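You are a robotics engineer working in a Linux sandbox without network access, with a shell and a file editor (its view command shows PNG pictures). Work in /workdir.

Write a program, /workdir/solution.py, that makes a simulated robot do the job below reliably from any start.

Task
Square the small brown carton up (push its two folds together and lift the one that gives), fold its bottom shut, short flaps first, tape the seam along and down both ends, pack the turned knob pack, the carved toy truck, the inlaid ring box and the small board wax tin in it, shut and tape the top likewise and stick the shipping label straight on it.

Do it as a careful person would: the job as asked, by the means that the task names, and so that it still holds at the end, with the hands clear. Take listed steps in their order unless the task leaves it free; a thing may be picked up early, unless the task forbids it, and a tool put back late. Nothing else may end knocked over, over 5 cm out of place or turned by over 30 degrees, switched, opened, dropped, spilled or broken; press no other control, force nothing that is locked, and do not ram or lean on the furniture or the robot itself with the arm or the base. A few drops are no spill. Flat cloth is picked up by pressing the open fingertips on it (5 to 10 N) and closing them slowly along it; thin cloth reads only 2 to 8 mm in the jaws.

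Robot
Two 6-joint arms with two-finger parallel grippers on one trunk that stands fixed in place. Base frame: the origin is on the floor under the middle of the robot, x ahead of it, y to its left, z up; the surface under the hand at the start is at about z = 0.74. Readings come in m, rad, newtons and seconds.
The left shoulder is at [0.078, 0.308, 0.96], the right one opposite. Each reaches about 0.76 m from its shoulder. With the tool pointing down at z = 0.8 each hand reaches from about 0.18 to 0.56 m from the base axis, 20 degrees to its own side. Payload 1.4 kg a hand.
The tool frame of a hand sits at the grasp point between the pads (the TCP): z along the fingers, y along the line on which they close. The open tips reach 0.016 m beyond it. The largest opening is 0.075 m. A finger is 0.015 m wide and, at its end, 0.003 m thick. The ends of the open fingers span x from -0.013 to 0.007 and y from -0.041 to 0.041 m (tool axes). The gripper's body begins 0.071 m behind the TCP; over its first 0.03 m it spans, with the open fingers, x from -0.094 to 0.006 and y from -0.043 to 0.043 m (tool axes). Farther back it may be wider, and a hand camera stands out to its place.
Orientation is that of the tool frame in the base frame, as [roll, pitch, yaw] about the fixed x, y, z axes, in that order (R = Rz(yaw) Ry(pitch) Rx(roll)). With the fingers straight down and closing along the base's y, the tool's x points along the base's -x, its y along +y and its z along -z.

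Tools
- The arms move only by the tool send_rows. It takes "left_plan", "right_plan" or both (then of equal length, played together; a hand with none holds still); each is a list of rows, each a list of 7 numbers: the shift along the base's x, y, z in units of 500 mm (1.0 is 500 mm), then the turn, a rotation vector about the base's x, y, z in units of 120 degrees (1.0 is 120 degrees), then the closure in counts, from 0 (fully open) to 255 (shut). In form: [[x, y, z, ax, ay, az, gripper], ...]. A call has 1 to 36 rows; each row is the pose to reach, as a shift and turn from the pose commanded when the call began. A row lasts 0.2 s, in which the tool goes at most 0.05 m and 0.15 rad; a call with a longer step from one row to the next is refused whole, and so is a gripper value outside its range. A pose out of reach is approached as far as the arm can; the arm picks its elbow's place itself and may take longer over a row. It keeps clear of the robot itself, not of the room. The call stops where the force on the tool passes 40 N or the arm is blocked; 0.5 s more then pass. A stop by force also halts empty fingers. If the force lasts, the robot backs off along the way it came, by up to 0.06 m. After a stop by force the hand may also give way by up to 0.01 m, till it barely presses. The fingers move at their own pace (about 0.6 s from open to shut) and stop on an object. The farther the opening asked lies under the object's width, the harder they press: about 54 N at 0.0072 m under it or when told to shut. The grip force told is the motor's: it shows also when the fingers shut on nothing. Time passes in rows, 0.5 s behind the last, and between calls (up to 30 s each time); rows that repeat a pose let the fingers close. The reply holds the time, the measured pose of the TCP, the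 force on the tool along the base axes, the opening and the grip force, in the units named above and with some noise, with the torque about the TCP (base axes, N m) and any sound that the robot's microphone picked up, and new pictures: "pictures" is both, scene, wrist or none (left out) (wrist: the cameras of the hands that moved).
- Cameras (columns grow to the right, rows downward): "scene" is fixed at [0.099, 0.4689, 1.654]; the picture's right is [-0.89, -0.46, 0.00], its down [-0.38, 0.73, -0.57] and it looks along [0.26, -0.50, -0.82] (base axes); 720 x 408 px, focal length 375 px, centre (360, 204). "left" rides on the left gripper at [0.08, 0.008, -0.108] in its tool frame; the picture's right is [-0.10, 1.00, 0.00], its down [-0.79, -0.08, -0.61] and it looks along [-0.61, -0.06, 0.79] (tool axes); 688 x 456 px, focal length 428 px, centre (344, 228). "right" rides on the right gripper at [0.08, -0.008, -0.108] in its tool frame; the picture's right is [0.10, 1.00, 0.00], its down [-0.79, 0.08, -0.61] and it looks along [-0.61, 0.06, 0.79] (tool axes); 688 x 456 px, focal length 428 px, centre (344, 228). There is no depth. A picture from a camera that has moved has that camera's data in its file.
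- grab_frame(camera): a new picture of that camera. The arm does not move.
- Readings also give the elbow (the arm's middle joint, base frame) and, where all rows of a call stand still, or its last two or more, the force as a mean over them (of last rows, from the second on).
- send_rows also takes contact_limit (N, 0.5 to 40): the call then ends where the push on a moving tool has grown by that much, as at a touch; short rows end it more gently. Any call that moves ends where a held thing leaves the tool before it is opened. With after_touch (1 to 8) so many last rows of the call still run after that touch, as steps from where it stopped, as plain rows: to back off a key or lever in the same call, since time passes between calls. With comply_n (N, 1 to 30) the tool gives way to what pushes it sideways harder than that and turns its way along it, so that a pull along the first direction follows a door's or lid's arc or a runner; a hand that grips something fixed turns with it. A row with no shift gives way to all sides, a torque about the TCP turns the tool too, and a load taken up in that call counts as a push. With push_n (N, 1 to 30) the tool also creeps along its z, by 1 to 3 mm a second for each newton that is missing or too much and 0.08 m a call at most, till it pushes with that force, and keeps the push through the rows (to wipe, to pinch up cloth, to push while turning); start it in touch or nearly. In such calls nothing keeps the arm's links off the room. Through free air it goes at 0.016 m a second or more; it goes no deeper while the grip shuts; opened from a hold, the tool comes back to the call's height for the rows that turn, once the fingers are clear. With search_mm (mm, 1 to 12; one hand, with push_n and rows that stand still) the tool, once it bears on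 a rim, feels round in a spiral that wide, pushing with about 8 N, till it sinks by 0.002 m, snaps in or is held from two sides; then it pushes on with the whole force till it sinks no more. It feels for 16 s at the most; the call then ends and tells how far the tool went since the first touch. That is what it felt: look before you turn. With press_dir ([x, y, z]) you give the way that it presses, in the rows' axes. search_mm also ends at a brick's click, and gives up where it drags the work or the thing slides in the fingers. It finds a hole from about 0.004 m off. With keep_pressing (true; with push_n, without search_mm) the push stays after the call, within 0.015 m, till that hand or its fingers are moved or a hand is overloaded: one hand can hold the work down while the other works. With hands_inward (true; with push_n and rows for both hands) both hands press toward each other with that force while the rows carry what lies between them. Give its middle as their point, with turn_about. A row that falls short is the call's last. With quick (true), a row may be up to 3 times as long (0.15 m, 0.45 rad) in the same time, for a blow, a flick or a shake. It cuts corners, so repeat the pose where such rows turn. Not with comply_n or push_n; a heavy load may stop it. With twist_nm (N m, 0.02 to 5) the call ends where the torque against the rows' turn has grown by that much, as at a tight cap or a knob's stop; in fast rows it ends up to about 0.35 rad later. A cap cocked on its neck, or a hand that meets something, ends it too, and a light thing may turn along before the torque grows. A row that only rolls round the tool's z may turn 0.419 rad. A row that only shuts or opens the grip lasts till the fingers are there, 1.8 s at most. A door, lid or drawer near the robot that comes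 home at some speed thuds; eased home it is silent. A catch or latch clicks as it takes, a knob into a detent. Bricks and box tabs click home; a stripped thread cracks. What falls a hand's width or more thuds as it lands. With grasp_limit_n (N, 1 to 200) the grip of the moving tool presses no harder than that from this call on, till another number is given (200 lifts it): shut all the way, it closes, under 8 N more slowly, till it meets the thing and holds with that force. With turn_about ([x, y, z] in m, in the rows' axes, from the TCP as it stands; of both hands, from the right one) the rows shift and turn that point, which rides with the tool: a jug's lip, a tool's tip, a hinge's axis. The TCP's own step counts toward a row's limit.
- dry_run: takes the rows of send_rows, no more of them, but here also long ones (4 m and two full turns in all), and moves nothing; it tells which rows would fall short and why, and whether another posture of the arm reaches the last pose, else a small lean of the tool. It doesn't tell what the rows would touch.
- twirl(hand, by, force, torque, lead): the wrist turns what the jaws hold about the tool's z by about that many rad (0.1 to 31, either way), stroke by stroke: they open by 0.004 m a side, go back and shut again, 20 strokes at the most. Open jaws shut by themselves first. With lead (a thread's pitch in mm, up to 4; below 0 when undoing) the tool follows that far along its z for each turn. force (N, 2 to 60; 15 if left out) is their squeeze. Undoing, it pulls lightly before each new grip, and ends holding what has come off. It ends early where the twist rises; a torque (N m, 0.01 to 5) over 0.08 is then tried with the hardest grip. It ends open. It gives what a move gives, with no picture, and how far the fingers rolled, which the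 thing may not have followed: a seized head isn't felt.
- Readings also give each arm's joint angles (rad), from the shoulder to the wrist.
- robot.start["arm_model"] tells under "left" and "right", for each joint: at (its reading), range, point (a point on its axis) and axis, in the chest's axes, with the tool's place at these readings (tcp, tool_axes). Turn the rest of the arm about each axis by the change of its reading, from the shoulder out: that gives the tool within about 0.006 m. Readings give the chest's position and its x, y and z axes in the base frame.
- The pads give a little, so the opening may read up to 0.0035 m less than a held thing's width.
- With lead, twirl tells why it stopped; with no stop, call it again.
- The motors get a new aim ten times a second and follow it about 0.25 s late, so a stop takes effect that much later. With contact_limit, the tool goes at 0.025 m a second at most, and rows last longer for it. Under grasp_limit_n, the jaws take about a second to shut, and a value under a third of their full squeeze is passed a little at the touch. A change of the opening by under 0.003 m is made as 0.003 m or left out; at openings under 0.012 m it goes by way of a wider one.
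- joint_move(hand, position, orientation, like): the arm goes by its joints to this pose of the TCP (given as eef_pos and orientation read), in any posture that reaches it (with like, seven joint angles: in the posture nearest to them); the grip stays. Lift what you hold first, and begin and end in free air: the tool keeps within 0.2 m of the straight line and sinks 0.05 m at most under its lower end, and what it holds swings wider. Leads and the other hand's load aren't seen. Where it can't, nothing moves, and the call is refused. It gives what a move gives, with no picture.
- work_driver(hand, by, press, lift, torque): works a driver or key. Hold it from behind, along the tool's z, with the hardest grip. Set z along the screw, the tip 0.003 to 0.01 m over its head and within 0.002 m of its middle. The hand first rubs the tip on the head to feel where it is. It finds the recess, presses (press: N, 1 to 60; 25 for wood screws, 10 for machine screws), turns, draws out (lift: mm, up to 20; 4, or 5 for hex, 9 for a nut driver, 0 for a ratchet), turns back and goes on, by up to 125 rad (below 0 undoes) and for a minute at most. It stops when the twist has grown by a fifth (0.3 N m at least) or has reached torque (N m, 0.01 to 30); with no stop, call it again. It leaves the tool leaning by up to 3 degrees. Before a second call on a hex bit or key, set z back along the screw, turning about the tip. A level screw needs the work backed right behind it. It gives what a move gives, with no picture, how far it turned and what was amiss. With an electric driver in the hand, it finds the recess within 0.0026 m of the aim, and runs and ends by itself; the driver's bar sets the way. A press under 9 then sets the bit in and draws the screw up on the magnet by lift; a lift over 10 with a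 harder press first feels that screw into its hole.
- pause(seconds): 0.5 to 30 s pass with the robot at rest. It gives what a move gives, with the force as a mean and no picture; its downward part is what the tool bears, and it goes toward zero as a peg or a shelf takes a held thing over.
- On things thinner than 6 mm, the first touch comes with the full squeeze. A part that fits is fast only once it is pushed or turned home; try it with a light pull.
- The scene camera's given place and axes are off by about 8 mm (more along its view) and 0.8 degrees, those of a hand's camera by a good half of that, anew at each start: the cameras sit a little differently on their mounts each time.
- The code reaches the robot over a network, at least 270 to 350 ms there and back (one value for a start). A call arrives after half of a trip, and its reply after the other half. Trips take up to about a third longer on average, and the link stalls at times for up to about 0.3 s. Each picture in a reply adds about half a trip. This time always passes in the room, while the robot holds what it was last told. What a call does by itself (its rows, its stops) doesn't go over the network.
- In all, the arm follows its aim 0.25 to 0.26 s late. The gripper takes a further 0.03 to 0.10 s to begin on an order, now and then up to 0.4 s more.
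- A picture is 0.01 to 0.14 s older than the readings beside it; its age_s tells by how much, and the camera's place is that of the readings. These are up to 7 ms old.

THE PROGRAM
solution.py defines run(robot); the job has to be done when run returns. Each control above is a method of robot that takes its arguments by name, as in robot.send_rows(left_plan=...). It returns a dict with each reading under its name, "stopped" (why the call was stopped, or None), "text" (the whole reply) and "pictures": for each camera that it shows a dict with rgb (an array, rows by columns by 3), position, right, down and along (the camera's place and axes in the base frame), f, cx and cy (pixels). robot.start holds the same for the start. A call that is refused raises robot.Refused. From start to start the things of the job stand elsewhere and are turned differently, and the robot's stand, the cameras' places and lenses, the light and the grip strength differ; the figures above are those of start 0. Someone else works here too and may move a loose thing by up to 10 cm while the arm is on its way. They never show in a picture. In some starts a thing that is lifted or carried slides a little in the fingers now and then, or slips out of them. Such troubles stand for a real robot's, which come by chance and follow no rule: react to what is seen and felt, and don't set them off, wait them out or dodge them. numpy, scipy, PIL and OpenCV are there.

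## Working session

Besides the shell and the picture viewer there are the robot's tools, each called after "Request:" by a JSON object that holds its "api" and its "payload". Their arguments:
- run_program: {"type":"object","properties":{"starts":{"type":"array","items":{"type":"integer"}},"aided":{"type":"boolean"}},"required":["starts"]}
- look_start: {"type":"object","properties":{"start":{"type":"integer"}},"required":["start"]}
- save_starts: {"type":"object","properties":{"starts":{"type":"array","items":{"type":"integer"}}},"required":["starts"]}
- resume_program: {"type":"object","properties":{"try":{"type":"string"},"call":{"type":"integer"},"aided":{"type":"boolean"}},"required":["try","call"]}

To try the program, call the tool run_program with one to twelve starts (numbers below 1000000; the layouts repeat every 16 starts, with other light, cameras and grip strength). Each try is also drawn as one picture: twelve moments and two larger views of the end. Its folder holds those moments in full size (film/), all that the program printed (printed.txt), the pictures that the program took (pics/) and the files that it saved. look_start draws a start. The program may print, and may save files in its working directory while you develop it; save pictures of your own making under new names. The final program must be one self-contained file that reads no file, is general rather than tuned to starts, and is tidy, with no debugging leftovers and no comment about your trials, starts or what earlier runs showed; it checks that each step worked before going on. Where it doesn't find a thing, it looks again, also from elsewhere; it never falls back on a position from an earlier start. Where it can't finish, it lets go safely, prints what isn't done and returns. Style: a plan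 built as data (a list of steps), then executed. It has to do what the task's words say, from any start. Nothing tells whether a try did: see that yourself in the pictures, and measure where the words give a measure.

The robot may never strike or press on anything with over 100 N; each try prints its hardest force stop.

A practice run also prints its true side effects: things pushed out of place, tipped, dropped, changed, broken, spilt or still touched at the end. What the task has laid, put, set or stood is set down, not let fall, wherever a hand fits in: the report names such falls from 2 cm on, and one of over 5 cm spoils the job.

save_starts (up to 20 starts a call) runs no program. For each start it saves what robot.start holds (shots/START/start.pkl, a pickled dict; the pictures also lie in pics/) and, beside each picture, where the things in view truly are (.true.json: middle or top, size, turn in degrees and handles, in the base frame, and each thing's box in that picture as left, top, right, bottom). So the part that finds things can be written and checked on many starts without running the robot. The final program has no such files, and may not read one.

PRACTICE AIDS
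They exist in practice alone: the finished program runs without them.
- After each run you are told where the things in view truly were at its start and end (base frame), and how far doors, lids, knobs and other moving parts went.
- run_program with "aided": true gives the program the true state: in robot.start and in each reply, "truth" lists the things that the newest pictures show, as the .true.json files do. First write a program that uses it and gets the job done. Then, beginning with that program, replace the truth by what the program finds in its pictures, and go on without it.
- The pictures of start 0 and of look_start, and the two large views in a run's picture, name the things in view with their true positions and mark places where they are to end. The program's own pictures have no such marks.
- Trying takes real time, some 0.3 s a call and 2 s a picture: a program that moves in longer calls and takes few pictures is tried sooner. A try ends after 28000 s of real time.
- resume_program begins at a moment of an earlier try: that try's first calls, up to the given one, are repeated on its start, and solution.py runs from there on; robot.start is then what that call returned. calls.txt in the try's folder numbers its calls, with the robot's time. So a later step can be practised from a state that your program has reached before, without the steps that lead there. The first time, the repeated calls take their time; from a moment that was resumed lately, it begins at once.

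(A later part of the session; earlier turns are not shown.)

```bash
cd /workdir && cat fin/i_carton.py fin/j_seal.py fin/k_pack.py
```

```text
# ---------------------------------------------------------------- squaring the carton

CREASE_SETS = 7         # seconds for which a crease is held, so that it springs back less


def fixtures(job): return job.room('carton', 'gun', *GOODS)


def arrange(job):
    """Chooses where on the table each piece of work is done."""
    plans = []
    for start in ((), (0.41, -0.26, -100, 0.38, -0.2, -35), (0.38, -0.2, -80, 0.35, -0.17, -45)):
        plans.append(Arrangement.suited(fixtures(job), start, known={}))
        if plans[-1].left_over < 2.2: break
    job.layout = min(plans, key=lambda plan: plan.left_over)
    job.layout.known.clear()
    job.log_layout(plans)


def fit_to_square(job):
    return job.hold(Squaring).left_over < 1.2 and job.hold(Raising, carton=job.carton.but(skew=90), goal=job.layout.standing).left_over < 1.2


def make_room(job, *holds):
    """Moves away what stands in the way of these holds and of the layout's work that is still to come."""
    planned = [hold for _, hold in job.layout.holds()][2 * (not job.carton.lying):]
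    clear_away(job, Sweep(*planned, *holds).points, ('gun', *GOODS))


def slide(job, kind, goal, will_do):
    """Slides the carton under both fingertips until it is at goal, or near it where will_do says that it will do."""
    for _ in range(8):
        off = job.carton.spot - goal
        if (norm(off[:2]) < 0.01 and abs(off[2]) < 3) or (norm(off[:2]) < 0.03 and abs(off[2]) < 10 and will_do(job)): return
        make_room(job, job.hold(kind, fixtures(job), goal=goal))
        hold = job.hold(kind, goal=goal)
        job.gather({hand: hold.press(hand, 0, 30) for hand in HANDS})
        job.play({hand: [hold.press(hand, 0, 8), hold.press(hand, 0, 0, 1)] for hand in HANDS}, step=5, hold=2)
        shares, ways = np.linspace(0, hold.part, 9), {hand: [] for hand in HANDS}
        for hand, (last, share) in itertools.product(HANDS, zip(shares, shares[1:])):
            step = hold.press(hand, share).p - hold.press(hand, last).p
            ways[hand].append(hold.press(hand, share, 0, 1, hold.PULL * step / (norm(step) + 0.0002)))
        job.play(ways, step=8, hold=2)
        for _ in range(3):
            misses = {hand: (hold.press(hand, hold.part).p - arm.pose()[0]) * V(1, 1, 0) for hand, arm in job.arms.items()}
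            job.log_text(str([fmt(m[:2] * 1000) for m in misses.values()]))
            if max(map(norm, misses.values())) < 0.005: break
            ways = {hand: [hold.press(hand, hold.part, 0, 0, ways[hand][-1].F + 130 * miss)] for hand, miss in misses.items()}
            job.play(ways, hold=2)
        job.play({hand: hold.press(hand, hold.part, 0, 0.7).but(p=arm.pose()[0]) for hand, arm in job.arms.items()})
        job.withdraw({hand: hold.press(hand, hold.part, 40) for hand in HANDS})
        job.carton = job.carton.but(spot=hold.spot(hold.part))
        job.see_carton()
    raise Trouble('the carton does not slide into place')


def pin_lower_layer(job, hold):
    """Feels with the left fingertip for the narrow ledge by which the lower layer juts out, and presses on it."""
    def height(y):
        trace, job.trace = job.trace, False
        job.move({'left': [job.left.goal().back(0, 14), hold.pin(y - 5, 22)]}, step=12)
        job.move({'left': [hold.pin(y - 2, 13), hold.pin(y, 7), hold.pin(y, 7, 4)]}, step=4, hold=1)
        job.trace = trace
        return (job.left.pose()[0][2] - TABLE) * 1000

    def on_ledge(z): return 1.3 < z - np.median(heights[:3]) < 4.8

    y, heights = -137, [height(-139), height(-137)]
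    while y < -108 and heights[-1] < np.median(heights[:3]) + 4.8 and not all(map(on_ledge, heights[-3:])):
        y += 2; heights.append(height(y))
    job.log_text(f'ledge {y} {fmt(heights, 1)}')
    for back in (0, 2, 3.5, 1, 5):
        if on_ledge(height(y - back) if back else heights[-1]):
            job.move({'left': hold.pin(y - back, 6, 11)}, hold=1)
            job.log_text(f'  {back} {(job.left.pose()[0][2] - TABLE) * 1000:.1f}')
            return True
    return False


def push_over(job, hold):
    """Lifts the far fold with the right fingertip and pushes it over, as far as it takes to spring back upright."""
    job.move({'right': [hold.fold(0, 0, 18).back(0, 5), hold.fold(0, 0, 15).but(F=-1.5 * UP)]}, step=4, hold=1)
    floor = UP * (job.right.pose()[0][2] - TABLE - 0.001)
    def arc(angles, push): return {'right': [way.but(p=way.p + floor) for way in (hold.fold(angle, push) for angle in angles)]}

    job.move(arc([0], 2), step=4, hold=1)
    job.move(arc((3, 6, 12, 20, 30), 3), step=8)
    job.move(arc((45, 60, 75, 90, 105, 120, hold.OVER), 3), step=12)
    job.call('pause', seconds=CREASE_SETS)
    job.move(arc((120, 105, 90, 75, 60), 0), step=12)


def square(job):
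    """Pins the lower layer, lifts the far fold and pushes it past upright, so that the carton springs back to square."""
    for _ in range(4):
        if job.carton.skew > 75: return
        if job.carton.skew < 20: slide(job, Dragging, job.layout.flat, fit_to_square)
        make_room(job)
        flat, hold = job.carton, job.hold(Squaring)
        job.gather({'left': hold.pin(-146, 30), 'right': hold.fold(0, 0, 22).back(0, 25)})
        if pin_lower_layer(job, hold):
            push_over(job, hold)
            job.carton = job.carton.but(skew=90)
        job.withdraw({'left': job.left.goal().back(45, 10)})
        job.see_carton(otherwise=[flat])
    raise Trouble('the carton does not open')


def stand_up(job):
    """Pinches the lying carton's upper flap and stands the carton on its other end."""
    if not job.carton.lying: return
    make_room(job)
    hold, lying = job.hold(Raising, goal=job.layout.standing), job.carton
    job.rest('right')
    job.gather({'left': hold.pinch(0, 44).back(60)})
    job.move({'left': hold.pinch(0, 44)}, step=15, hold=1)
    job.move({'left': hold.pinch(0, 0)}, hold=3)
    if not 1.2 < job.left.gap < 6: raise Trouble('the flap is not between the fingers')
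    job.move({'left': [hold.pinch(angle) for angle in range(10, 91, 10)]}, step=12, turn=0.08, hold=1)
    job.move({'left': hold.pinch(90, 40)}, hold=2)
    job.withdraw({'left': hold.pinch(90, 40).back(55)})
    job.carton = job.carton.but(spot=hold.goal, lying=False)
    job.see_carton(otherwise=[lying])
    if job.carton.lying: raise Trouble('the carton does not stand')


def lay_down(job):
    """Lays the carton that stands on its open end on its side."""
    if job.carton.lying: return
    slide(job, Turning, job.layout.tipping, lambda job: job.hold(Tipping, goal=job.layout.laid).left_over < 1.5)
    hold, standing = job.hold(Tipping, goal=job.layout.laid), job.carton
    def both(*step): return {hand: hold.squeeze(hand, *step) for hand in HANDS}

    job.gather(both(0, 0, 30))
    job.play(both(0, 0, 12), step=10)
    job.play(both(0, 2), step=6, hold=1)
    job.play(both(0, 7), hold=2)
    job.play({hand: [hold.squeeze(hand, angle, 7) for angle in range(15, 91, 15)] for hand in HANDS}, step=12, turn=0.08, hold=1)
    job.play({hand: [hold.squeeze(hand, 90), hold.squeeze(hand, 90, 0, 20)] for hand in HANDS}, step=10, hold=1)
    job.withdraw({hand: hold.squeeze(hand, 90, 0, 25).back(20, 40) for hand in HANDS})
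    job.carton = Carton(hold.goal, skew=90, lower=standing.upper)
    job.see_carton(otherwise=[standing])
    if not job.carton.lying: raise Trouble('the carton does not tip over')

# ---------------------------------------------------------------- shutting and taping an end

def press_in(job, hold, shear):
    """Pushes both flaps in by stages, each with the force that the last one took. False where a flap catches.

    While the flaps pass the rim, shear pulls the carton square, so that they fit between its walls.
    """
    efforts, lifts, angles = V(1, 1), V(0, 0), V(-90, -90)
    for _ in range(24):
        before, (angles, felt, sunk) = angles, np.transpose([hold.felt(hand, arm) for hand, arm in job.arms.items()])
        job.log_fold(angles, felt, sunk)
        blocked = (felt > 1.7) & (angles > 72) & (angles < before + 4)
        if all(angles > hold.DEEP - 4 - 14 * blocked): return True
        if any(blocked & (angles < hold.DEEP - 18)) or np.ptp(angles) > 60: break
        if angles.mean() > 12: efforts = np.clip(0.3 * efforts + 0.7 * felt, 0.8, 1.6)
        lifts = np.clip(lifts + 0.7 * sunk, 0, 12)
        goals = np.minimum(np.maximum(angles, 0) + 13, min(max(angles.min(), 0) + 28, hold.DEEP))
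        job.move({hand: hold.push(hand, goal, effort, 0, shear * (65 < goal < 115), lift)
                  for hand, goal, effort, lift in zip(HANDS, goals, efforts, lifts)}, step=5)
    return False


def fold_pair(job, kind, springs_to):
    """Pushes two facing flaps well past where they are to stay, and holds them there while their creases set."""
    hold = job.hold(kind)
    def pushes(*steps): return {hand: [hold.push(hand, *step) for step in steps] for hand in HANDS}

    job.gather({hand: hold.push(hand, 0, 0, 24).back(0, 30) for hand in HANDS})
    job.move(pushes((0, 0, 24), (0, 0, 5)), step=15)
    for shear in hold.SHEARS:
        done = press_in(job, hold, shear)
        if done: break
        job.move(pushes((80, 0.8), (62, 0.4)), step=8)
    job.call('pause', seconds=CREASE_SETS)
    job.move(pushes(*[(angle,) for angle in np.linspace(hold.DEEP, springs_to - 12, 4)[1:]]), step=15)
    job.withdraw({hand: arm.goal().back(0, 60) for hand, arm in job.arms.items()})
    job.carton = hold.folded(springs_to)
    flaps = list(hold.FLAPS.values())
    job.see_carton(otherwise=[job.carton.but(upper=np.where(np.isin(range(4), missed), 8, job.carton.upper)) for missed in (flaps, *flaps)])
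    if not done or job.carton.upper[flaps].min() < 0.7 * springs_to: raise Trouble('a flap does not stay folded')


def up_and_over(job, hold):
    """Rolls the gun up the near wall, and on till it is felt to have gone over the edge."""
    end, push = hold.END, V(-5.5, 0, 0)
    job.play({'right': [hold.roller(end, hold.LOW), hold.roller(end, hold.LOW, push)],
              'left': [hold.shut(0, 40, V(0, 0, -16)), hold.shut(0, 40, V(3, 0, -16))]}, step=8, hold=3)
    job.play({'right': hold.roller(end, 34, push)}, step=6)
    wall = hold.miss(job.right)[0]
    if abs(wall + hold.GIVE) > 16: raise Trouble('the roller does not meet the wall where it should')
    hold.off = V(wall + hold.GIVE, 0, 0)
    for down in range(26, -20, -5):
        job.play({'right': hold.roller(end, down, 0.8 * push)}, step=5)
        if hold.miss(job.right)[0] < -hold.GIVE - 5: break
    else:
        raise Trouble('the roller does not get over the edge')
    job.play({'right': [hold.roller(end - 16, 0, V(-2, 0, -1)), hold.roller(end - 20, 0, V(-0.5, 0, -6))],
              'left': hold.shut(0, 40, V(0, 0, -16))}, step=4, hold=1)


def over_and_down(job, hold):
    """Lets the roller over the far edge, rolls it down that wall and tips the gun till its blade cuts the tape."""
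    end, push = -hold.END, V(5.5, 0, 0)
    hold.off = hold.off + UP * (hold.miss(job.right)[2] + hold.GIVE - 2)
    job.play({'right': [hold.roller(end + 8, 1, -3 * UP), hold.roller(end - 10, 8), hold.roller(end - 10, 31)]}, step=6)
    job.play({'right': hold.roller(end, 31, push), 'left': hold.steady(0, V(-3, 0, -16))}, hold=3)
    if hold.miss(job.right)[0] > 25: raise Trouble('the roller does not meet the wall where it should')
    job.play({'right': hold.roller(end, hold.LOW, push)}, step=5)
    job.play({'right': hold.roller(end, hold.LOW, push, hold.CUT)}, turn=0.04, hold=1)
    job.play({'right': [hold.roller(end, hold.LOW, ZERO, hold.CUT), hold.roller(end - 22, hold.LOW, ZERO, hold.CUT)],
              'left': hold.steady(0, V(0, 0, -16))}, step=8)


def lay_tape(job):
    hold, press = job.hold(Taping), -6 * UP
    job.go('left', hold.shut(62, 75)); job.settle('left')
    job.travel('right', hold.roller(hold.END + 25, hold.LOW), job.boxes('gun'), turn=0.08); job.settle('right')
    job.play({'left': [hold.shut(30, 75, -3 * UP), hold.shut(10, 60, -8 * UP), hold.shut(0, 40, -14 * UP)]}, step=10, hold=3)
    up_and_over(job, hold)
    job.play({'right': hold.roller(hold.PAUSE, 0, press)}, step=7)
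    job.carton = job.carton.but(upper=[90] * 4)
    job.withdraw({'left': hold.shut(25, 40)})
    job.play({'left': [hold.steady(30), hold.steady(3), hold.steady(0, -16 * UP)]}, step=10, hold=1)
    job.play({'right': [hold.roller(x, 0, press) for x in (0, -55, -103)]}, step=8)
    over_and_down(job, hold)
    job.withdraw({'left': hold.steady(50)})
    job.rest('left', boxes=job.boxes('gun'))
    job.withdraw({'right': hold.roller(-hold.END - 22, -45, ZERO, hold.CUT)})


def check_tape(job):
    """Looks for the tape all along the seam and well down both end walls."""
    views = job.see_carton(otherwise=[job.carton.but(upper=(50, 84, 50, 84))])
    at, rim = job.carton.frame, job.carton.rim
    for hand, end in (('left', -1), ('right', 1)):
        views += job.tour(hand, [at(end * LENGTH / 2, 0, rim - 25)], job.boxes(), (0.16, 0.3), at.along(end, 0, 1.1))
    places = [(at(x, 0, rim + BOARD), UP) for x in range(-90, 91, 45)]
    places += [(at(end * (LENGTH / 2 + BOARD), 0, rim - down), at.along(end)) for end in (-1, 1) for down in (14, 34)]
    contrasts = V(*[tape_contrast(views, place, at.along(0, 1), facing) for place, facing in places])
    job.log_tape(contrasts, views)
    if job.carton.upper.min() < 80 or (contrasts < 0.1).any(): raise Trouble('the tape does not lie as it should')


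def tape(job):
    lay_gun_ready(job, Sweep(*[hold for _, hold in job.layout.holds()][2:]))
    pick(job, 'gun', lambda: (0, 'right', GUN_GRIP))
    lay_tape(job)
    set_down(job, 'right')
    check_tape(job)

# ---------------------------------------------------------------- packing

# The hand only just fits into the carton. A slot gives the thing's x and y there, the hand's lean along and across
# the carton that keeps it off the walls, and where on the thing it is held: how far along and how high.
SLOTS = {'knob pack': (-14, 42, -4, 22, 10, 32), 'toy truck': (-13, -20, 0, 2, 5, 34),
         'ring box': (68, 46, 38, 23, 0, 34), 'wax tin': (67, -26, 33, -7, -2, 28)}
INSIDE, OVER_FLAPS = 65, 200    # mm above a slot


def held_at(name): return V(SLOTS[name][4], 0, SLOTS[name][5])


def in_slot(carton, name, gap=None, up=0, aside=ZERO):
    """The waypoint at which a held thing stands on one of its bottom edges in its slot, or up mm on the way there."""
    at, slot = carton.frame, V(*SLOTS[name][:4])
    x, y, lean, cant = between(slot, V(slot[0], 10, max(slot[2], 5), 8), np.interp(up, (INSIDE, OVER_FLAPS), (0, 1)))
    edge = V(0, math.copysign(GOODS[name][1] / 2, cant), 0)
    return Way(at(*V(x, y, 2 * BOARD + up) + aside - edge + Rx(cant) @ (edge + held_at(name))), at.R @ Rx(cant) @ tool(0, lean), gap, pt=ZERO)


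def packing_take(job, name):
    """A function that gives the awkwardness, hand and grip of the best way to take a thing from a spot into its slot."""
    room, about, takes = job.room(name), job.room(name, 'carton'), grips(name, SLOTS[name][2:3], held_at(name))
    inside = {hand: norm([about.strain({hand: in_slot(job.carton, name, 30, up)}) for up in (0, INSIDE, OVER_FLAPS)]) for hand in HANDS}
    hands = [hand for hand in HANDS if inside[hand] < max(3, min(inside.values()) + 0.1)]
    return lambda spot: min(((inside[hand] + awkwardness(room, hand, name, spot, grip), hand, grip) for hand in hands for grip in takes), key=lambda t: t[0])


def hand_over(job, name):
    """Moves a thing to where a hand that reaches its slot can take it: first between the arms, then to the right one."""
    def move(about, further): return best_move(job, name, free_spots(job, name, about, range(-180, 180, 30)), further)

    def direct():
        take = packing_take(job, name)
        return lambda spot: take(spot)[0]

    def by_right():
        at_once, room = direct(), job.room(name)
        return lambda spot: min(at_once(spot), 2.5 + min(awkwardness(room, 'right', name, spot, grip) for grip in grips(name, (10, 30))))

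    middle = V(max(0.28, job.near + 0.05), 0.12)
    if by_right()(job.spots[name]) > 4.5 and move(middle, by_right())[0] > 5.5:
        clear_away(job, on_table(*middle).origin + np.vstack([disc(r, 20) for r in (20, 50)]) / 1000, [other for other in GOODS if other != name])
    for about, further in ((middle, by_right), (V(0.33, -0.2), direct)):
        job.log_text(f'{name} {further.__name__} {further()(job.spots[name]):.1f}')
        if further()(job.spots[name]) > 4.5: carry(job, name, lambda: move(about, further()))


def lower_in(job, name, hand):
    """Lowers the thing in a hand into its slot and lets it go. Where it meets something, it tries beside that."""
    arm, outward = job.arms[hand], np.sign(V(*SLOTS[name][:2], 0))
    def way(*step): return in_slot(job.carton, name, *step)

    for aside in (ZERO, outward * 6, outward * V(-6, -6, 0), outward * V(-6, 6, 0)):
        job.move({hand: way(None, OVER_FLAPS, aside)}, step=20, hold=1); job.settle(hand)
        job.move({hand: way(None, INSIDE, aside)}, step=12, hold=1); job.settle(hand)
        job.move({hand: way(None, 3, aside)}, step=6, hold=1)
        job.log_text(f'{name} miss {fmt(job.carton.frame.local(arm.pose(ZERO)[0]) - job.carton.frame.local(way(None, 3, aside).p))}')
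        if arm.pose(ZERO)[0][2] < way(None, 15).p[2] or not arm.holds(): break
    arm.release()
    job.move({hand: way(None, -2, aside)}, step=4, hold=1)
    job.move({hand: way(min(arm.gap + 10, 75), 0, aside)}, hold=3)
    job.move({hand: [way(None, INSIDE, aside), way(None, OVER_FLAPS)]}, step=14)


def fell_in(job, name):
    """Looks for a thing that has slipped out of the hand, and tells whether it lies in the carton."""
    def off_opening(): return outside(job.carton.frame.local(on_table(*job.spots[name]).origin)[:2], V(LENGTH, WIDTH) / 2)
    try:
        job.find(name)
    except Trouble:
        if off_opening() < 60: return True
        raise
    return off_opening() < 0


def pack(job, name):
    def choose():
        hand_over(job, name)
        return packing_take(job, name)(job.spots[name])

    for _ in range(4):
        hand, _ = pick(job, name, choose)
        kept = bring(job, name, hand, in_slot(job.carton, name, None, OVER_FLAPS))
        if kept: lower_in(job, name, hand)
        if kept or fell_in(job, name):
            del job.spots[name]
            return job.see_carton(hand)
    raise Trouble(f'the {name} keeps slipping')
```

```bash
cd /workdir && cat fin/e_find.py fin/l_label.py fin/z_plan.py src/devtail.py tools/b.sh
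```

```text
# ---------------------------------------------------------------- finding the things

LOOKS = {   # a thing's parts: their colour, and points on their skin in its frame
    'knob pack': [('blue', block(GOODS['knob pack'], (0, 0, 18)))],
    'ring box': [('brown', block(GOODS['ring box'], (0, 0, 19)))],
    'toy truck': [('tan', np.vstack([block((92, 28, 16), (0, 0, 15)), block((26, 28, 2), (0, 0, 37))]))],
    'wax tin': [('green', np.vstack([disc(23, 30), disc(26, 19), disc(26, 1)]))],
    'gun': [('red', disc(36, 54, *ROLL[:2])), ('red', block((124, 17, 35), ZERO) @ Rz(-4) + V(-84, -18, 28))]}
SYMMETRY = {'knob pack': 180, 'ring box': 90, 'toy truck': 180, 'wax tin': 1, 'gun': 360}
TIN_RIM = 0.013         # the grey rim that parts the tin's green top from its green side
COMPASS = np.array([(cos(a), sin(a)) for a in range(0, 360, 20)])


class Patch:
    """A patch of one colour in a view: how far it reaches in each direction, where its edge is not hidden."""

    def __init__(self, view, contour, blind, cloud):
        self.view, self.cloud = view, cloud
        reach = contour @ COMPASS.T; ends = contour[reach.argmax(0)]
        self.reach, self.free = reach.max(0) + 0.5, ~blind[ends[:, 1], ends[:, 0]]
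        self.at = view.on_level((contour.min(0) + contour.max(0)) / 2, TABLE + cloud[:, 2].mean() / 1000)
        self.mm = (self.at - view.p) @ view.R[:, 2] / view.f * 1000
        self.size = (self.reach[:9] + self.reach[9:]).max() * self.mm / norm(cloud[:, None] - cloud, axis=2).max()

    def misses(self, spot):
        """By how many mm the part's outline passes the patch's, were the thing at spot."""
        at = on_table(*spot)
        return ((self.view.px(at.origin + self.cloud @ at.R.T / 1000) @ COMPASS.T).max(0) - self.reach)[self.free] * self.mm


def patches(view, colour, cloud, covered):
    """The patches of a colour that are about as large as a part."""
    blind = view.hidden | view.cover(*covered)
    join = 3 + 2 * int(TIN_RIM * view.f / (view.p[2] - TABLE) / 2) * (colour == 'green')
    mask = cv2.morphologyEx((view.colour(colour) & ~blind).astype('uint8'), cv2.MORPH_OPEN, np.ones((2, 2), 'uint8'), anchor=(0, 0))
    mask = cv2.morphologyEx(np.roll(mask, (1, 1), (0, 1)), cv2.MORPH_CLOSE, np.ones((join, join), 'uint8'))
    blind[[0, -1]] = blind[:, [0, -1]] = True; blind = grown(blind, 2)
    contours = [c[:, 0] for c in cv2.findContours(mask, cv2.RETR_EXTERNAL, cv2.CHAIN_APPROX_SIMPLE)[0] if cv2.contourArea(c) > 25]
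    found = [Patch(view, c, blind, cloud) for c in contours]
    return [p for p in found if 0.45 < p.size < 1.35 and p.free.sum() > 6 and 0.13 < p.at[0] < 0.85 and -0.75 < p.at[1] < 0.5]


def locate(name, views, covering, near=None):
    """The spot of a thing in the views (or None) and its patches. The boxes covering hide what looks like it."""
    covered = [c + (SIGNS * (h + 0.004)) @ A.T for c, A, h in covering]
    parts = [[p for v in views for p in patches(v, colour, cloud, covered)] for colour, cloud in LOOKS[name]]
    seeds = [p for p in parts[0] if near is None or norm(p.at[:2] - near[:2]) < 0.2]
    best, offset = (9, None, []), LOOKS[name][0][1].mean(0) * V(1, 1, 0) / 1000
    while seeds:
        seed = max(seeds, key=lambda s: sum(p.free.sum() for p in seeds if norm(p.at - s.at) < 0.025))
        seeds = [p for p in seeds if norm(p.at - seed.at) > 0.025]
        own = [p for p in parts[0] if norm(p.at - seed.at) < 0.04] + [p for k in parts[1:] for p in k if 0.09 < norm(p.at - seed.at) < 0.17]

        def misses(spot, scale): return softened(np.concatenate([p.misses(spot) for p in own]) / scale)

        middle = np.median([p.at for p in own if p.cloud is seed.cloud], 0)
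        spot = min((V(*(middle - Rz(yaw) @ offset)[:2], yaw) for yaw in range(-180, 180, 10)), key=lambda s: norm(misses(s, 6)))
        for scale in (4, 1.5): spot = least_squares(misses, spot, args=(scale,), x_scale=V(0.001, 0.001, 1), max_nfev=12).x
        fitting = {p: (abs(p.misses(spot)) < 4 + p.mm).sum() for p in own}
        own = [p for p in own if fitting[p] > 0.6 * p.free.sum()]
        score = sum(map(fitting.get, own))
        if score > best[0] and len({id(p.cloud) for p in own}) == len(parts): best = score, spot, own
    return best[1:]


def paper(view):
    """How white each pixel is; unknown where the robot is seen."""
    return np.where(view.hidden, np.nan, np.clip((view.light - 0.45) / 0.35, 0, 1) * np.clip(1.3 - 1.6 * view.brown, 0, 1)).astype('float32')


def fit_label(views, spot, reaches):
    return fit_outline(views, lambda x: shape('feeder', x)[1:], spot, V(0.01, 0.01, 4), reaches, field=paper)


def feeder(views):
    """The spot of the label on its feeder: a white rectangle with a dark margin on three sides."""
    def pattern(X):
        label, top = outside(X, V(*LABEL[:2]) / 2) < 0, outside(X - V(0, 38), V(60, 47)) < 0
        return (label & (X[..., 1] > -15)) * 1.0 - (top & ~label)
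    score, spot = best_match(votes(views, paper, GRID + UP * LABEL_HEIGHT / 1000), pattern, range(-180, 0, 4))
    return fit_label(views, spot, (8, 5, 3))[0] if score > 90 else None


def leaflet(views, covering):
    """The spot of the leaflet's foot: that of the leaning plane on which the views agree about its drawings."""
    y, s = np.meshgrid(np.arange(-0.35, 0.45, 0.005), np.arange(0.02, 0.24, 0.005))
    plane = np.stack([s * sin(LEAFLET_LEAN), y, s * cos(LEAFLET_LEAN)], -1)
    fields = [np.where(v.hidden | grown(v.cover(*corners(covering)), 4), np.nan, v.brown).astype('float32') for v in views]

    def agreement(x, yaw):
        X = V(x, -0.3, TABLE) + plane @ Rz(yaw).T
        laid = [np.where((X - v.p) @ v.R[:, 2] > 0.05, v.sample(f, v.px(X)), np.nan) for v, f in zip(views, fields)]
        marks = np.nan_to_num([cv2.blur(a, (3, 3)) - cv2.GaussianBlur(a, (11, 11), 4) for a in laid])
        return marks.sum(0) ** 2 - (marks ** 2).sum(0)

    x, yaw = max(itertools.product(np.arange(0.52, 0.9, 0.008), (-5, 0, 5)), key=lambda c: agreement(*c).sum())
    weight = np.sqrt(np.maximum(agreement(x, yaw).sum(0), 0))
    return shifted(V(x, -0.3, yaw), 0, 1000 * y[0][np.convolve(weight, np.hanning(91) ** 0.3, 'same').argmax()])


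def table_edges(views):
    """The x of the table's near edge, and the y of its right and left edges."""
    top, x, y = votes(views, lambda v: v.light > 0.42) - 0.05, GRID[:, 0, 0], GRID[0, :, 1]
    near = x[np.cumsum(top[x < 0.42][:, (y > -0.4) & (y < 0.2)].mean(1)).argmin()]
    across = np.cumsum(top[(x > near + 0.02) & (x < near + 0.3)].mean(0))
    return near, (y[across.argmin()], y[across.argmax()])


def fit_carton(views, carton):
    """The carton's state fitted to the views, and the share of its outline that fits."""
    def state(x): return carton.but(spot=x[:3], skew=x[3], upper=x[4:8], lower=x[8:])
    squared = carton.skew > 20
    flaps = [np.where((angles < 60) & free, 4, 0.01) for angles, free in ((carton.upper, squared), (carton.lower, squared and carton.lying))]
    spread = np.r_[0.02, 0.02, 5, 8 if squared and carton.lower.min() < 45 else 0.01, *flaps]
    x = np.r_[carton.spot, carton.skew, carton.upper, carton.lower]
    x, share = fit_outline(views, lambda x: state(x).boxes(), x, spread, (24, 14, 8, 5))
    return state(x), share


def sought_carton(views, carton):
    """The carton at the spot, up to 0.13 m from its own, where its outline best parts card from other things."""
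    shifts = np.array([(x, y, 0) for x, y in itertools.product(np.arange(-0.128, 0.13, 0.008), repeat=2)])
    fields, best = [v.card() for v in views], (-np.inf,)
    for turn in range(-45, 46, 5):
        boxes, score = carton.but(spot=carton.spot + V(0, 0, turn)).boxes(), np.zeros(len(shifts))
        for view, field in zip(views, fields):
            marks, n = outline(view, boxes, 0.02)
            if not len(marks): continue
            uv = view.px(on_edges(corners(boxes), marks) + shifts[:, None]); n = n * 0.008 * view.f / norm(view.p - carton.middle.origin)
            score += np.nansum(view.sample(field, uv - n) - view.sample(field, uv + n), 1)
        best = max(best, (score.max(), score.argmax(), turn))
    return carton.but(spot=carton.spot + V(*shifts[best[1], :2], best[2]))


def tape_contrast(views, at, across, facing):
    """How much a place on the carton differs in colour from the card to either side of it; nan where it is not seen."""
    X = at + np.outer((-45, -8, 0, 8, 45), across) / 1000
    found = []
    for view in (view for view in views if unit(view.p - at) @ facing > 0.3):
        colours = np.array([laid_on(view, field, X[None])[0] for field in (view.strength, np.log(view.light))]).T
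        found.append(norm(colours[1:4].mean(0) - colours[[0, 4]], axis=1).min())
    return np.fmax.reduce(found, initial=np.nan)

# ---------------------------------------------------------------- labelling

def labelling(job, room, spot):
    holds = [Labelling.suited(room, carton=job.carton.but(spot=spot), feeder=job.spots['feeder'], roll=roll) for roll in (90, -90)]
    return min(holds, key=lambda hold: hold.left_over)


def make_way_to_label(job):
    """Slides the carton aside where it stands too near the feeder."""
    tried = []
    for aside in np.arange(0, 0.13, 0.025):
        tried.append(labelling(job, fixtures(job), job.carton.spot - V(0, aside, 0)))
        if tried[-1].left_over < 1: break
    hold = min(tried, key=lambda hold: hold.left_over)
    slide(job, Turning, hold.carton.spot, lambda job: labelling(job, fixtures(job), job.carton.spot).left_over < 1.2)


def peel(job, hold):
    """Pinches the label's end and peels it off the feeder."""
    for _ in range(3):
        views = list(job.tour('left', [on_table(*hold.feeder)(0, -30, LABEL_HEIGHT)] * 2, job.boxes(), (0.2, 0.28)))
        spot, share = fit_label(views, hold.feeder, (14, 8, 4))
        if share < 0.6: spot = feeder(views + [job.eyes.look('scene')])
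        job.log_text(f'label {spot is not None and fmt(spot * V(1000, 1000, 1))} {share:.2f}')
        if spot is None: continue
        job.spots['feeder'] = hold.feeder = spot
        job.gather({'left': hold.peel(0, 30).back(40)})
        job.move({'left': hold.peel(0, 30)}, step=8, hold=1); job.settle('left')
        job.move({'left': hold.peel(0)}, hold=3)
        job.log_text(f'gap {job.left.gap:.2f}')
        if 0.1 < job.left.gap < 1: return job.move({'left': [hold.peel(share) for share in (0.25, 0.5, 1)]}, step=5, hold=1)
        job.move({'left': hold.peel(0, 30)}, hold=2)
        job.withdraw({'left': hold.peel(0, 30).back(45)}, step=8)
    raise Trouble('the label cannot be taken')


def straighten(job, hold):
    """Holds the label over the carton, and takes out what it is seen to hang askew or aside."""
    x = V(hold.HALF - LABEL[1] * cos(55), 0, job.carton.rim + LABEL[1] * sin(55), 0, 45)
    for _ in range(2):
        job.go('left', hold.lay(55)); job.settle('left')
        views = [view for side in (0.1, 0.7) for view in
                 job.tour('right', hold.hanging(x)[0][:1], job.boxes() + hold.hanging(x), (0.2, 0.32), job.carton.frame.along(side, -0.5, 1))]
        seen, share = fit_outline(views, hold.hanging, x, V(8, 8, 8, 8, 6), (20, 12, 6, 4), field=paper)
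        job.log_hang(seen - x, share, views, hold.hanging(seen))
        if share < 0.4 or (abs(seen[1]) < 9 and abs(seen[3]) < 3): return
        hold.aside, hold.askew = hold.aside + seen[1], hold.askew + seen[3]
    job.move({'left': hold.lay(55)}, step=8, hold=1)


def dab(job, hold, x, y, force=6):
    job.move({'right': hold.dab(x, y, 12)})
    job.move({'right': [hold.dab(x, y, 3), hold.dab(x, y, 0, force)]}, step=5, hold=2)


def label(job):
    hold = labelling(job, job.room('carton'), job.carton.spot)
    job.log_hold(hold)
    job.rest('right')
    peel(job, hold)
    straighten(job, hold)
    job.move({'left': [hold.lay(angle) for angle in (40, 25, 7)]}, step=5, hold=1)
    job.go('right', hold.dab(25, 0, 25))
    dab(job, hold, 25, 0)
    job.move({'left': hold.lay(7, 14)}, hold=2)
    job.withdraw({'left': hold.lay(7, 14).back(35)}, step=5)
    job.withdraw({'right': hold.dab(25, 0, 30)})
    job.rest('left')


def press_label(job):
    """Presses the whole label down, from the end that is stuck already to the one that was held."""
    hold = labelling(job, job.room('carton'), job.carton.spot)
    def seen():
        views = job.see_carton('right')
        return fit_outline(views, hold.hanging, V(-hold.HALF, 0, job.carton.rim + BOARD, 0, 0), V(10, 10, 0.5, 8, 0.5), (24, 14, 6, 4), field=paper)

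    (start, aside, _, askew, _), share = seen()
    if share < 0.5: raise Trouble('the label is not to be seen on the carton')
    hold.carton = job.carton
    job.go('right', hold.dab(45, 0, 25))
    for k, along in enumerate(np.linspace(LABEL[1] - 9, 7, 7)):
        for across in (-26, 0, 26)[::(-1) ** k]:
            x, y, _ = V(start, aside, 0) + Rz(askew) @ V(along, across, 0)
            dab(job, hold, x, y)
            job.move({'right': hold.dab(x, y, 10)})
    job.withdraw({'right': job.right.goal().back(0, 40)})
    x, share = seen()
    job.log_text(f'label lies {fmt(x, 1)} {share:.2f}')
    if share < 0.5 or abs(x[3]) > 8: raise Trouble('the label does not lie straight')

# ---------------------------------------------------------------- the plan

def sealing(end):
    return [(f'fold the short {end} flaps', fold_pair, ShortFolding, 84),
            (f'fold the long {end} flaps', fold_pair, LongFolding, 50),
            (f'tape the {end}', tape)]


PLAN = [('look the table over', survey),
        ('choose where to work', arrange),
        ('square the carton up', square),
        ('stand it bottom up', stand_up),
        *sealing('bottom'),
        ('lay it on its side', lay_down),
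        ('stand it on its bottom', stand_up),
        *[(f'pack the {name}', pack, name) for name in GOODS],
        *sealing('top'),
        ('make way to the label', make_way_to_label),
        ('stick the label on', label),
        ('press the label down', press_label),
        ('put the tape gun back', return_gun),
        ('take the hands clear', Job.rest)]
TRIES = 3


def let_go(job):
    """Draws both hands back from the work, and sets down what they hold."""
    for hand, arm in job.arms.items():
        arm.reset()
        if 1 < arm.gap < 10: job.move({hand: Way(gap=30)}, hold=2)
    job.withdraw({hand: arm.goal().back(0 if arm.holds() else 25, 45) for hand, arm in job.arms.items()}, step=10)
    for hand, arm in job.arms.items():
        if arm.holds(): set_down(job, hand)
    if job.layout: job.rest()


def succeeds(job, step, *args):
    try:
        step(job, *args)
    except (Trouble, job.robot.Refused) as trouble:
        job.trouble = str(trouble)
        job.log_text(f'TROUBLE #{job.n} {step.__name__}: {trouble}')
        return False
    return True


def work(job, step, *args):
    """Does a step of the plan. After trouble it lets go, looks at the carton afresh and tries again."""
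    for _ in range(TRIES):
        if succeeds(job, step, *args): return True
        succeeds(job, let_go)
        if job.layout: succeeds(job, Job.see_carton)
    return False


def run(robot):
    job = Job(robot)
    for k, (what, *step) in enumerate(PLAN):
        if not work(job, *step):
            print(f'Could not {what}: {job.trouble}. Not done:', '; '.join(later for later, *_ in PLAN[k:]))
            return
    print('The carton is packed, taped and labelled.')

# ======== dev
import os, pickle, sys, time
def fmt(v, k=0): return '[' + ' '.join(f'{x:.{k}f}' for x in v) + ']'
def _slim(v):
    w = copy.copy(v)
    for k in ('light', 'strength', 'hue', 'brown', 'hidden'): vars(w).pop(k, None)
    return w
FOLDS = True
class Dev(Job):
    n = 0; T = {}; trace = False; shots = []
    def call(s, name, **a):
        r = Job.call(s, name, **a); s.n += 1
        if r.get('truth'): s.T = {**s.T, **{t['name'].replace('small brown ', ''): t for t in r['truth']}}
        if r.get('stopped') or 'out of reach' in r.get('text', ''): print(f'  #{s.n} NOTE', str(r['stopped'])[:90], [l[:120] for l in r['text'].split('\n') if 'reach' in l])
        s.sounds = [l for l in r.get('text', '').split('\n') if l.startswith('heard')]
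        if s.sounds and not s.trace: print(f'  #{s.n}', *s.sounds)
        return r
    def move(s, ways, **k):
        ok = Job.move(s, ways, **k)
        if s.trace and not any(w.joints for ws in ways.values() for w in (ws if isinstance(ws, list) else [ws])): s.say({h: (w[-1] if isinstance(w, list) else w).pt for h, w in ways.items()})
        return ok
    def log(s, c, share, views):
        s.views = views; o = f'  see #{s.n} {fmt(c.spot * V(1000, 1000, 1))} {share:.2f} n{len(views)}'
        if c.skew > 20: o += f' sk{c.skew:.0f} {fmt(c.upper)}'
        if 'carton' in s.T:
            t = s.T['carton']; m = panels(c.middle, c.skew, c.upper, c.lower)
            k = min((0, 2), key=lambda k: norm(m[3 * k][0] - t['centre'])); o += f" err{fmt((m[3 * k][0] - t['centre']) @ c.frame.R * 1000)}{wrap(c.spot[2] - t['yaw'], 180):.0f}"
        print(o)
    def log_layout(s, plans): a = s.layout; print('  layout', *[fmt(x * [1000, 1000, 1]) for x in (a.flat, a.standing, a.tipping, a.laid)], fmt([p.left_over for p in plans], 1))
    def log_hold(s, h): print(' ', type(h).__name__, ' '.join(f'{getattr(h, n):.{0 if abs(c[1]) > 1 else 2}f}' for n, c in h.CHOICES.items()), f'| {h.left_over:.1f}')
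    def log_choice(s, name, b):
        t = f'  {name[:4]} #{s.n} {b[0]:.1f} ' + (f'{b[1][0]}{deg(math.acos(-b[2].R[2, 2])):.0f}' + fmt(s.spots[name] * V(1000, 1000, 1)) + fmt(b[3] * V(1000, 1000, 1)) if len(b) > 1 else '')
        if t != getattr(s, 'said', ''): print(t)
        s.said = t
    def log_fold(s, a, f, k):
        if FOLDS: print(' ', fmt(a), fmt(f, 1), fmt(k), *[f"{t['now']:.0f}" for n, t in sorted(s.T.items()) if 'now' in t and 'flap' in n and 8 < t['now'] and abs(t['now'] - 90) > .35], end=';')
    def log_text(s, t): 'by_right' in t or 'direct' in t or print(' ', t)
    def shot(s, im):
        s.shots = s.shots + [cv2.resize(np.ascontiguousarray(im), (344, 228), interpolation=cv2.INTER_AREA)]
        rows = [np.hstack((s.shots + [s.shots[0] * 0] * 3)[k:k + 4]) for k in range(0, len(s.shots), 4)]; cv2.imwrite('peek.png', np.vstack(rows)[..., ::-1])
    def log_tape(s, c, views):
        print('  tape', fmt(c, 2), s.state()); at = s.carton.frame; e = 113.5
        u, y = np.meshgrid(np.arange(-200, 201, 1.), np.arange(-75, 76, 1.)); X = at.origin + np.stack([np.clip(u, -e, e), y, s.carton.rim + BOARD - np.maximum(abs(u) - e, 0)], -1) @ at.R.T / 1000
        N = np.stack([np.sign(u) * (abs(u) > e), 0 * u, 1. * (abs(u) <= e)], -1) @ at.R.T; out = np.zeros((*u.shape, 3))
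        for m in (u < -e, abs(u) <= e, u > e):
            def worth(v): d = v.p - X[m]; return np.nan_to_num(laid_on(v, v.light * 0 + 1, X) [m] * (d * N[m]).sum(-1) / norm(d, axis=-1)).mean()
            v = max(views, key=worth); uv = v.px(X).astype('float32'); im = cv2.remap(v.rgb, uv[..., 0], uv[..., 1], cv2.INTER_LINEAR)[m].astype(float)
            out[m] = im * 150 / np.percentile(im.max(1), 60).clip(10)
        for k in range(0, 81, 20): out[:8, [int(200 + e + k), int(200 - e - k)]] = 255
        s.shot(out.clip(0, 255).astype('uint8'))
    def log_hang(s, x, share, views, boxes):
        t = s.T.get('shipping label'); print('  hang', fmt(x, 1), f'{share:.2f}', t and wrap(t['yaw'] + 90 - s.T['carton']['yaw'], 180))
        for v in views:
            im = v.rgb.copy(); cv2.polylines(im, [cv2.convexHull(v.px(corners(boxes)[0]).astype('int32'))], True, (255, 0, 255)); s.shot(im)
    def say(s, pts):
        o = f'#{s.n}'; at = s.carton.frame
        for h, pt in pts.items():
            a = s.arms[h]; o += f" {h[0]}{fmt(at.local(a.pose(pt)[0]))} F{fmt(a.exerts(pt) @ at.R)}" + (f' g{a.gap:.0f}' if 0.5 < a.gap < 73 else '')
        now = s.state(); print(o, now if now != getattr(s, 'was', '') else '', *s.sounds); s.was = now
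    def state(s):
        T = s.T
        o = ' '.join(f"{''.join(w[0] for w in n.split()[1:-1])}{'W' if 'wall' in n else ''}={t['now']:.0f}" for n, t in sorted(T.items()) if 'now' in t and abs(t['now']) >= 1.5 and n not in ('carton back wall', 'carton right wall') and (s.carton.lower.min() < 45 or 'bottom' not in n))
        if 'carton' in T: o += f" c{fmt(V(*T['carton']['centre']) * 1000)}{T['carton']['yaw']:.0f}/{T['carton']['tilt']}"
        return o
def _enc(o):
    if isinstance(o, (Arm, Eyes, Carton, Frame, Way, View, Hold)): return ('@', type(o).__name__, {k: _enc(v) for k, v in vars(_slim(o) if isinstance(o, View) else o).items() if k != 'bot'})
    if isinstance(o, dict): return {k: _enc(v) for k, v in o.items()}
    if isinstance(o, (list, tuple)): return type(o)(map(_enc, o))
    return o
def _dec(o):
    if isinstance(o, tuple) and len(o) == 3 and isinstance(o[0], str) and o[0] == '@':
        x = object.__new__(globals()[o[1]]); vars(x).update(_dec(o[2])); return x
    if isinstance(o, dict): return {k: _dec(v) for k, v in o.items()}
    if isinstance(o, (list, tuple)): return type(o)(map(_dec, o))
    return o
def save_state(job, path, views=False):
    pickle.dump(_enc({k: v for k, v in vars(job).items() if k not in ('robot', 'reply', 'left', 'right', 'trace', 'shots') and (views or k != 'views')}), open(path, 'wb'))
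def load_state(path, robot=None):
    job = Dev(robot) if robot else object.__new__(Dev)
    vars(job).update(_dec(pickle.load(open(path, 'rb')))); job.eyes.bot = job; job.left, job.right = job.arms['left'], job.arms['right']
    job.heard = ''; vars(job).setdefault('holding', {})
    if job.layout and not hasattr(job.layout, 'laid'):
        L = job.layout; L.tip_x, L.tip_y, L.tip_yaw = L.tipping - L.standing
        job.layout = Arrangement([getattr(L, n, c[0]) for n, c in Arrangement.CHOICES.items()], known={})
    if robot:
        for a in job.arms.values(): a.take(robot.start)
    return job
_print, _t0 = print, time.time()
def print(*a, **k):
    with open(os.environ.get('LOG', 'log.txt'), 'a') as f: _print(*a, **k, file=f)
if os.getcwd() == '/workdir' and os.path.basename(sys.argv[0]) != 'solution.py' and 'TOOLS' in globals(): print = _print
def run(robot):
    import traceback
    job = load_state(f'/workdir/runs/{RESUME}/s{FIRST}.pkl', robot) if RESUME else Dev(robot)
    for k, (what, *step) in enumerate(PLAN):
        if not FIRST <= k <= LAST: continue
        job.trace = k in TRACE; t = time.process_time()
        try: ok = work(job, *step)
        except Exception: ok = False; job.trouble = traceback.format_exc()[-700:]
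        if not ok:
            print(f'FAILED {k} {what} #{job.n}:', job.trouble); _print(f'FAILED {k} {what} #{job.n}:', job.trouble); save_state(job, 'fail.pkl', True); return
        save_state(job, f's{k + 1}.pkl', True); vars(job).pop('views', None)
        print(f'{k} {what} #{job.n} cpu{time.process_time() - t:.0f} real{time.time() - _t0:.0f}', job.state() if job.trace else '')
    _print('done')
#!/bin/bash
# b.sh FIRST LAST TRACE [resume run] [extra file]
cd /workdir; cat fin/*.py src/devtail.py $5 > solution.py; echo "FIRST, LAST, TRACE, RESUME = $1, $2, [$3], '$4'" >> solution.py; python3 -m py_compile solution.py
```

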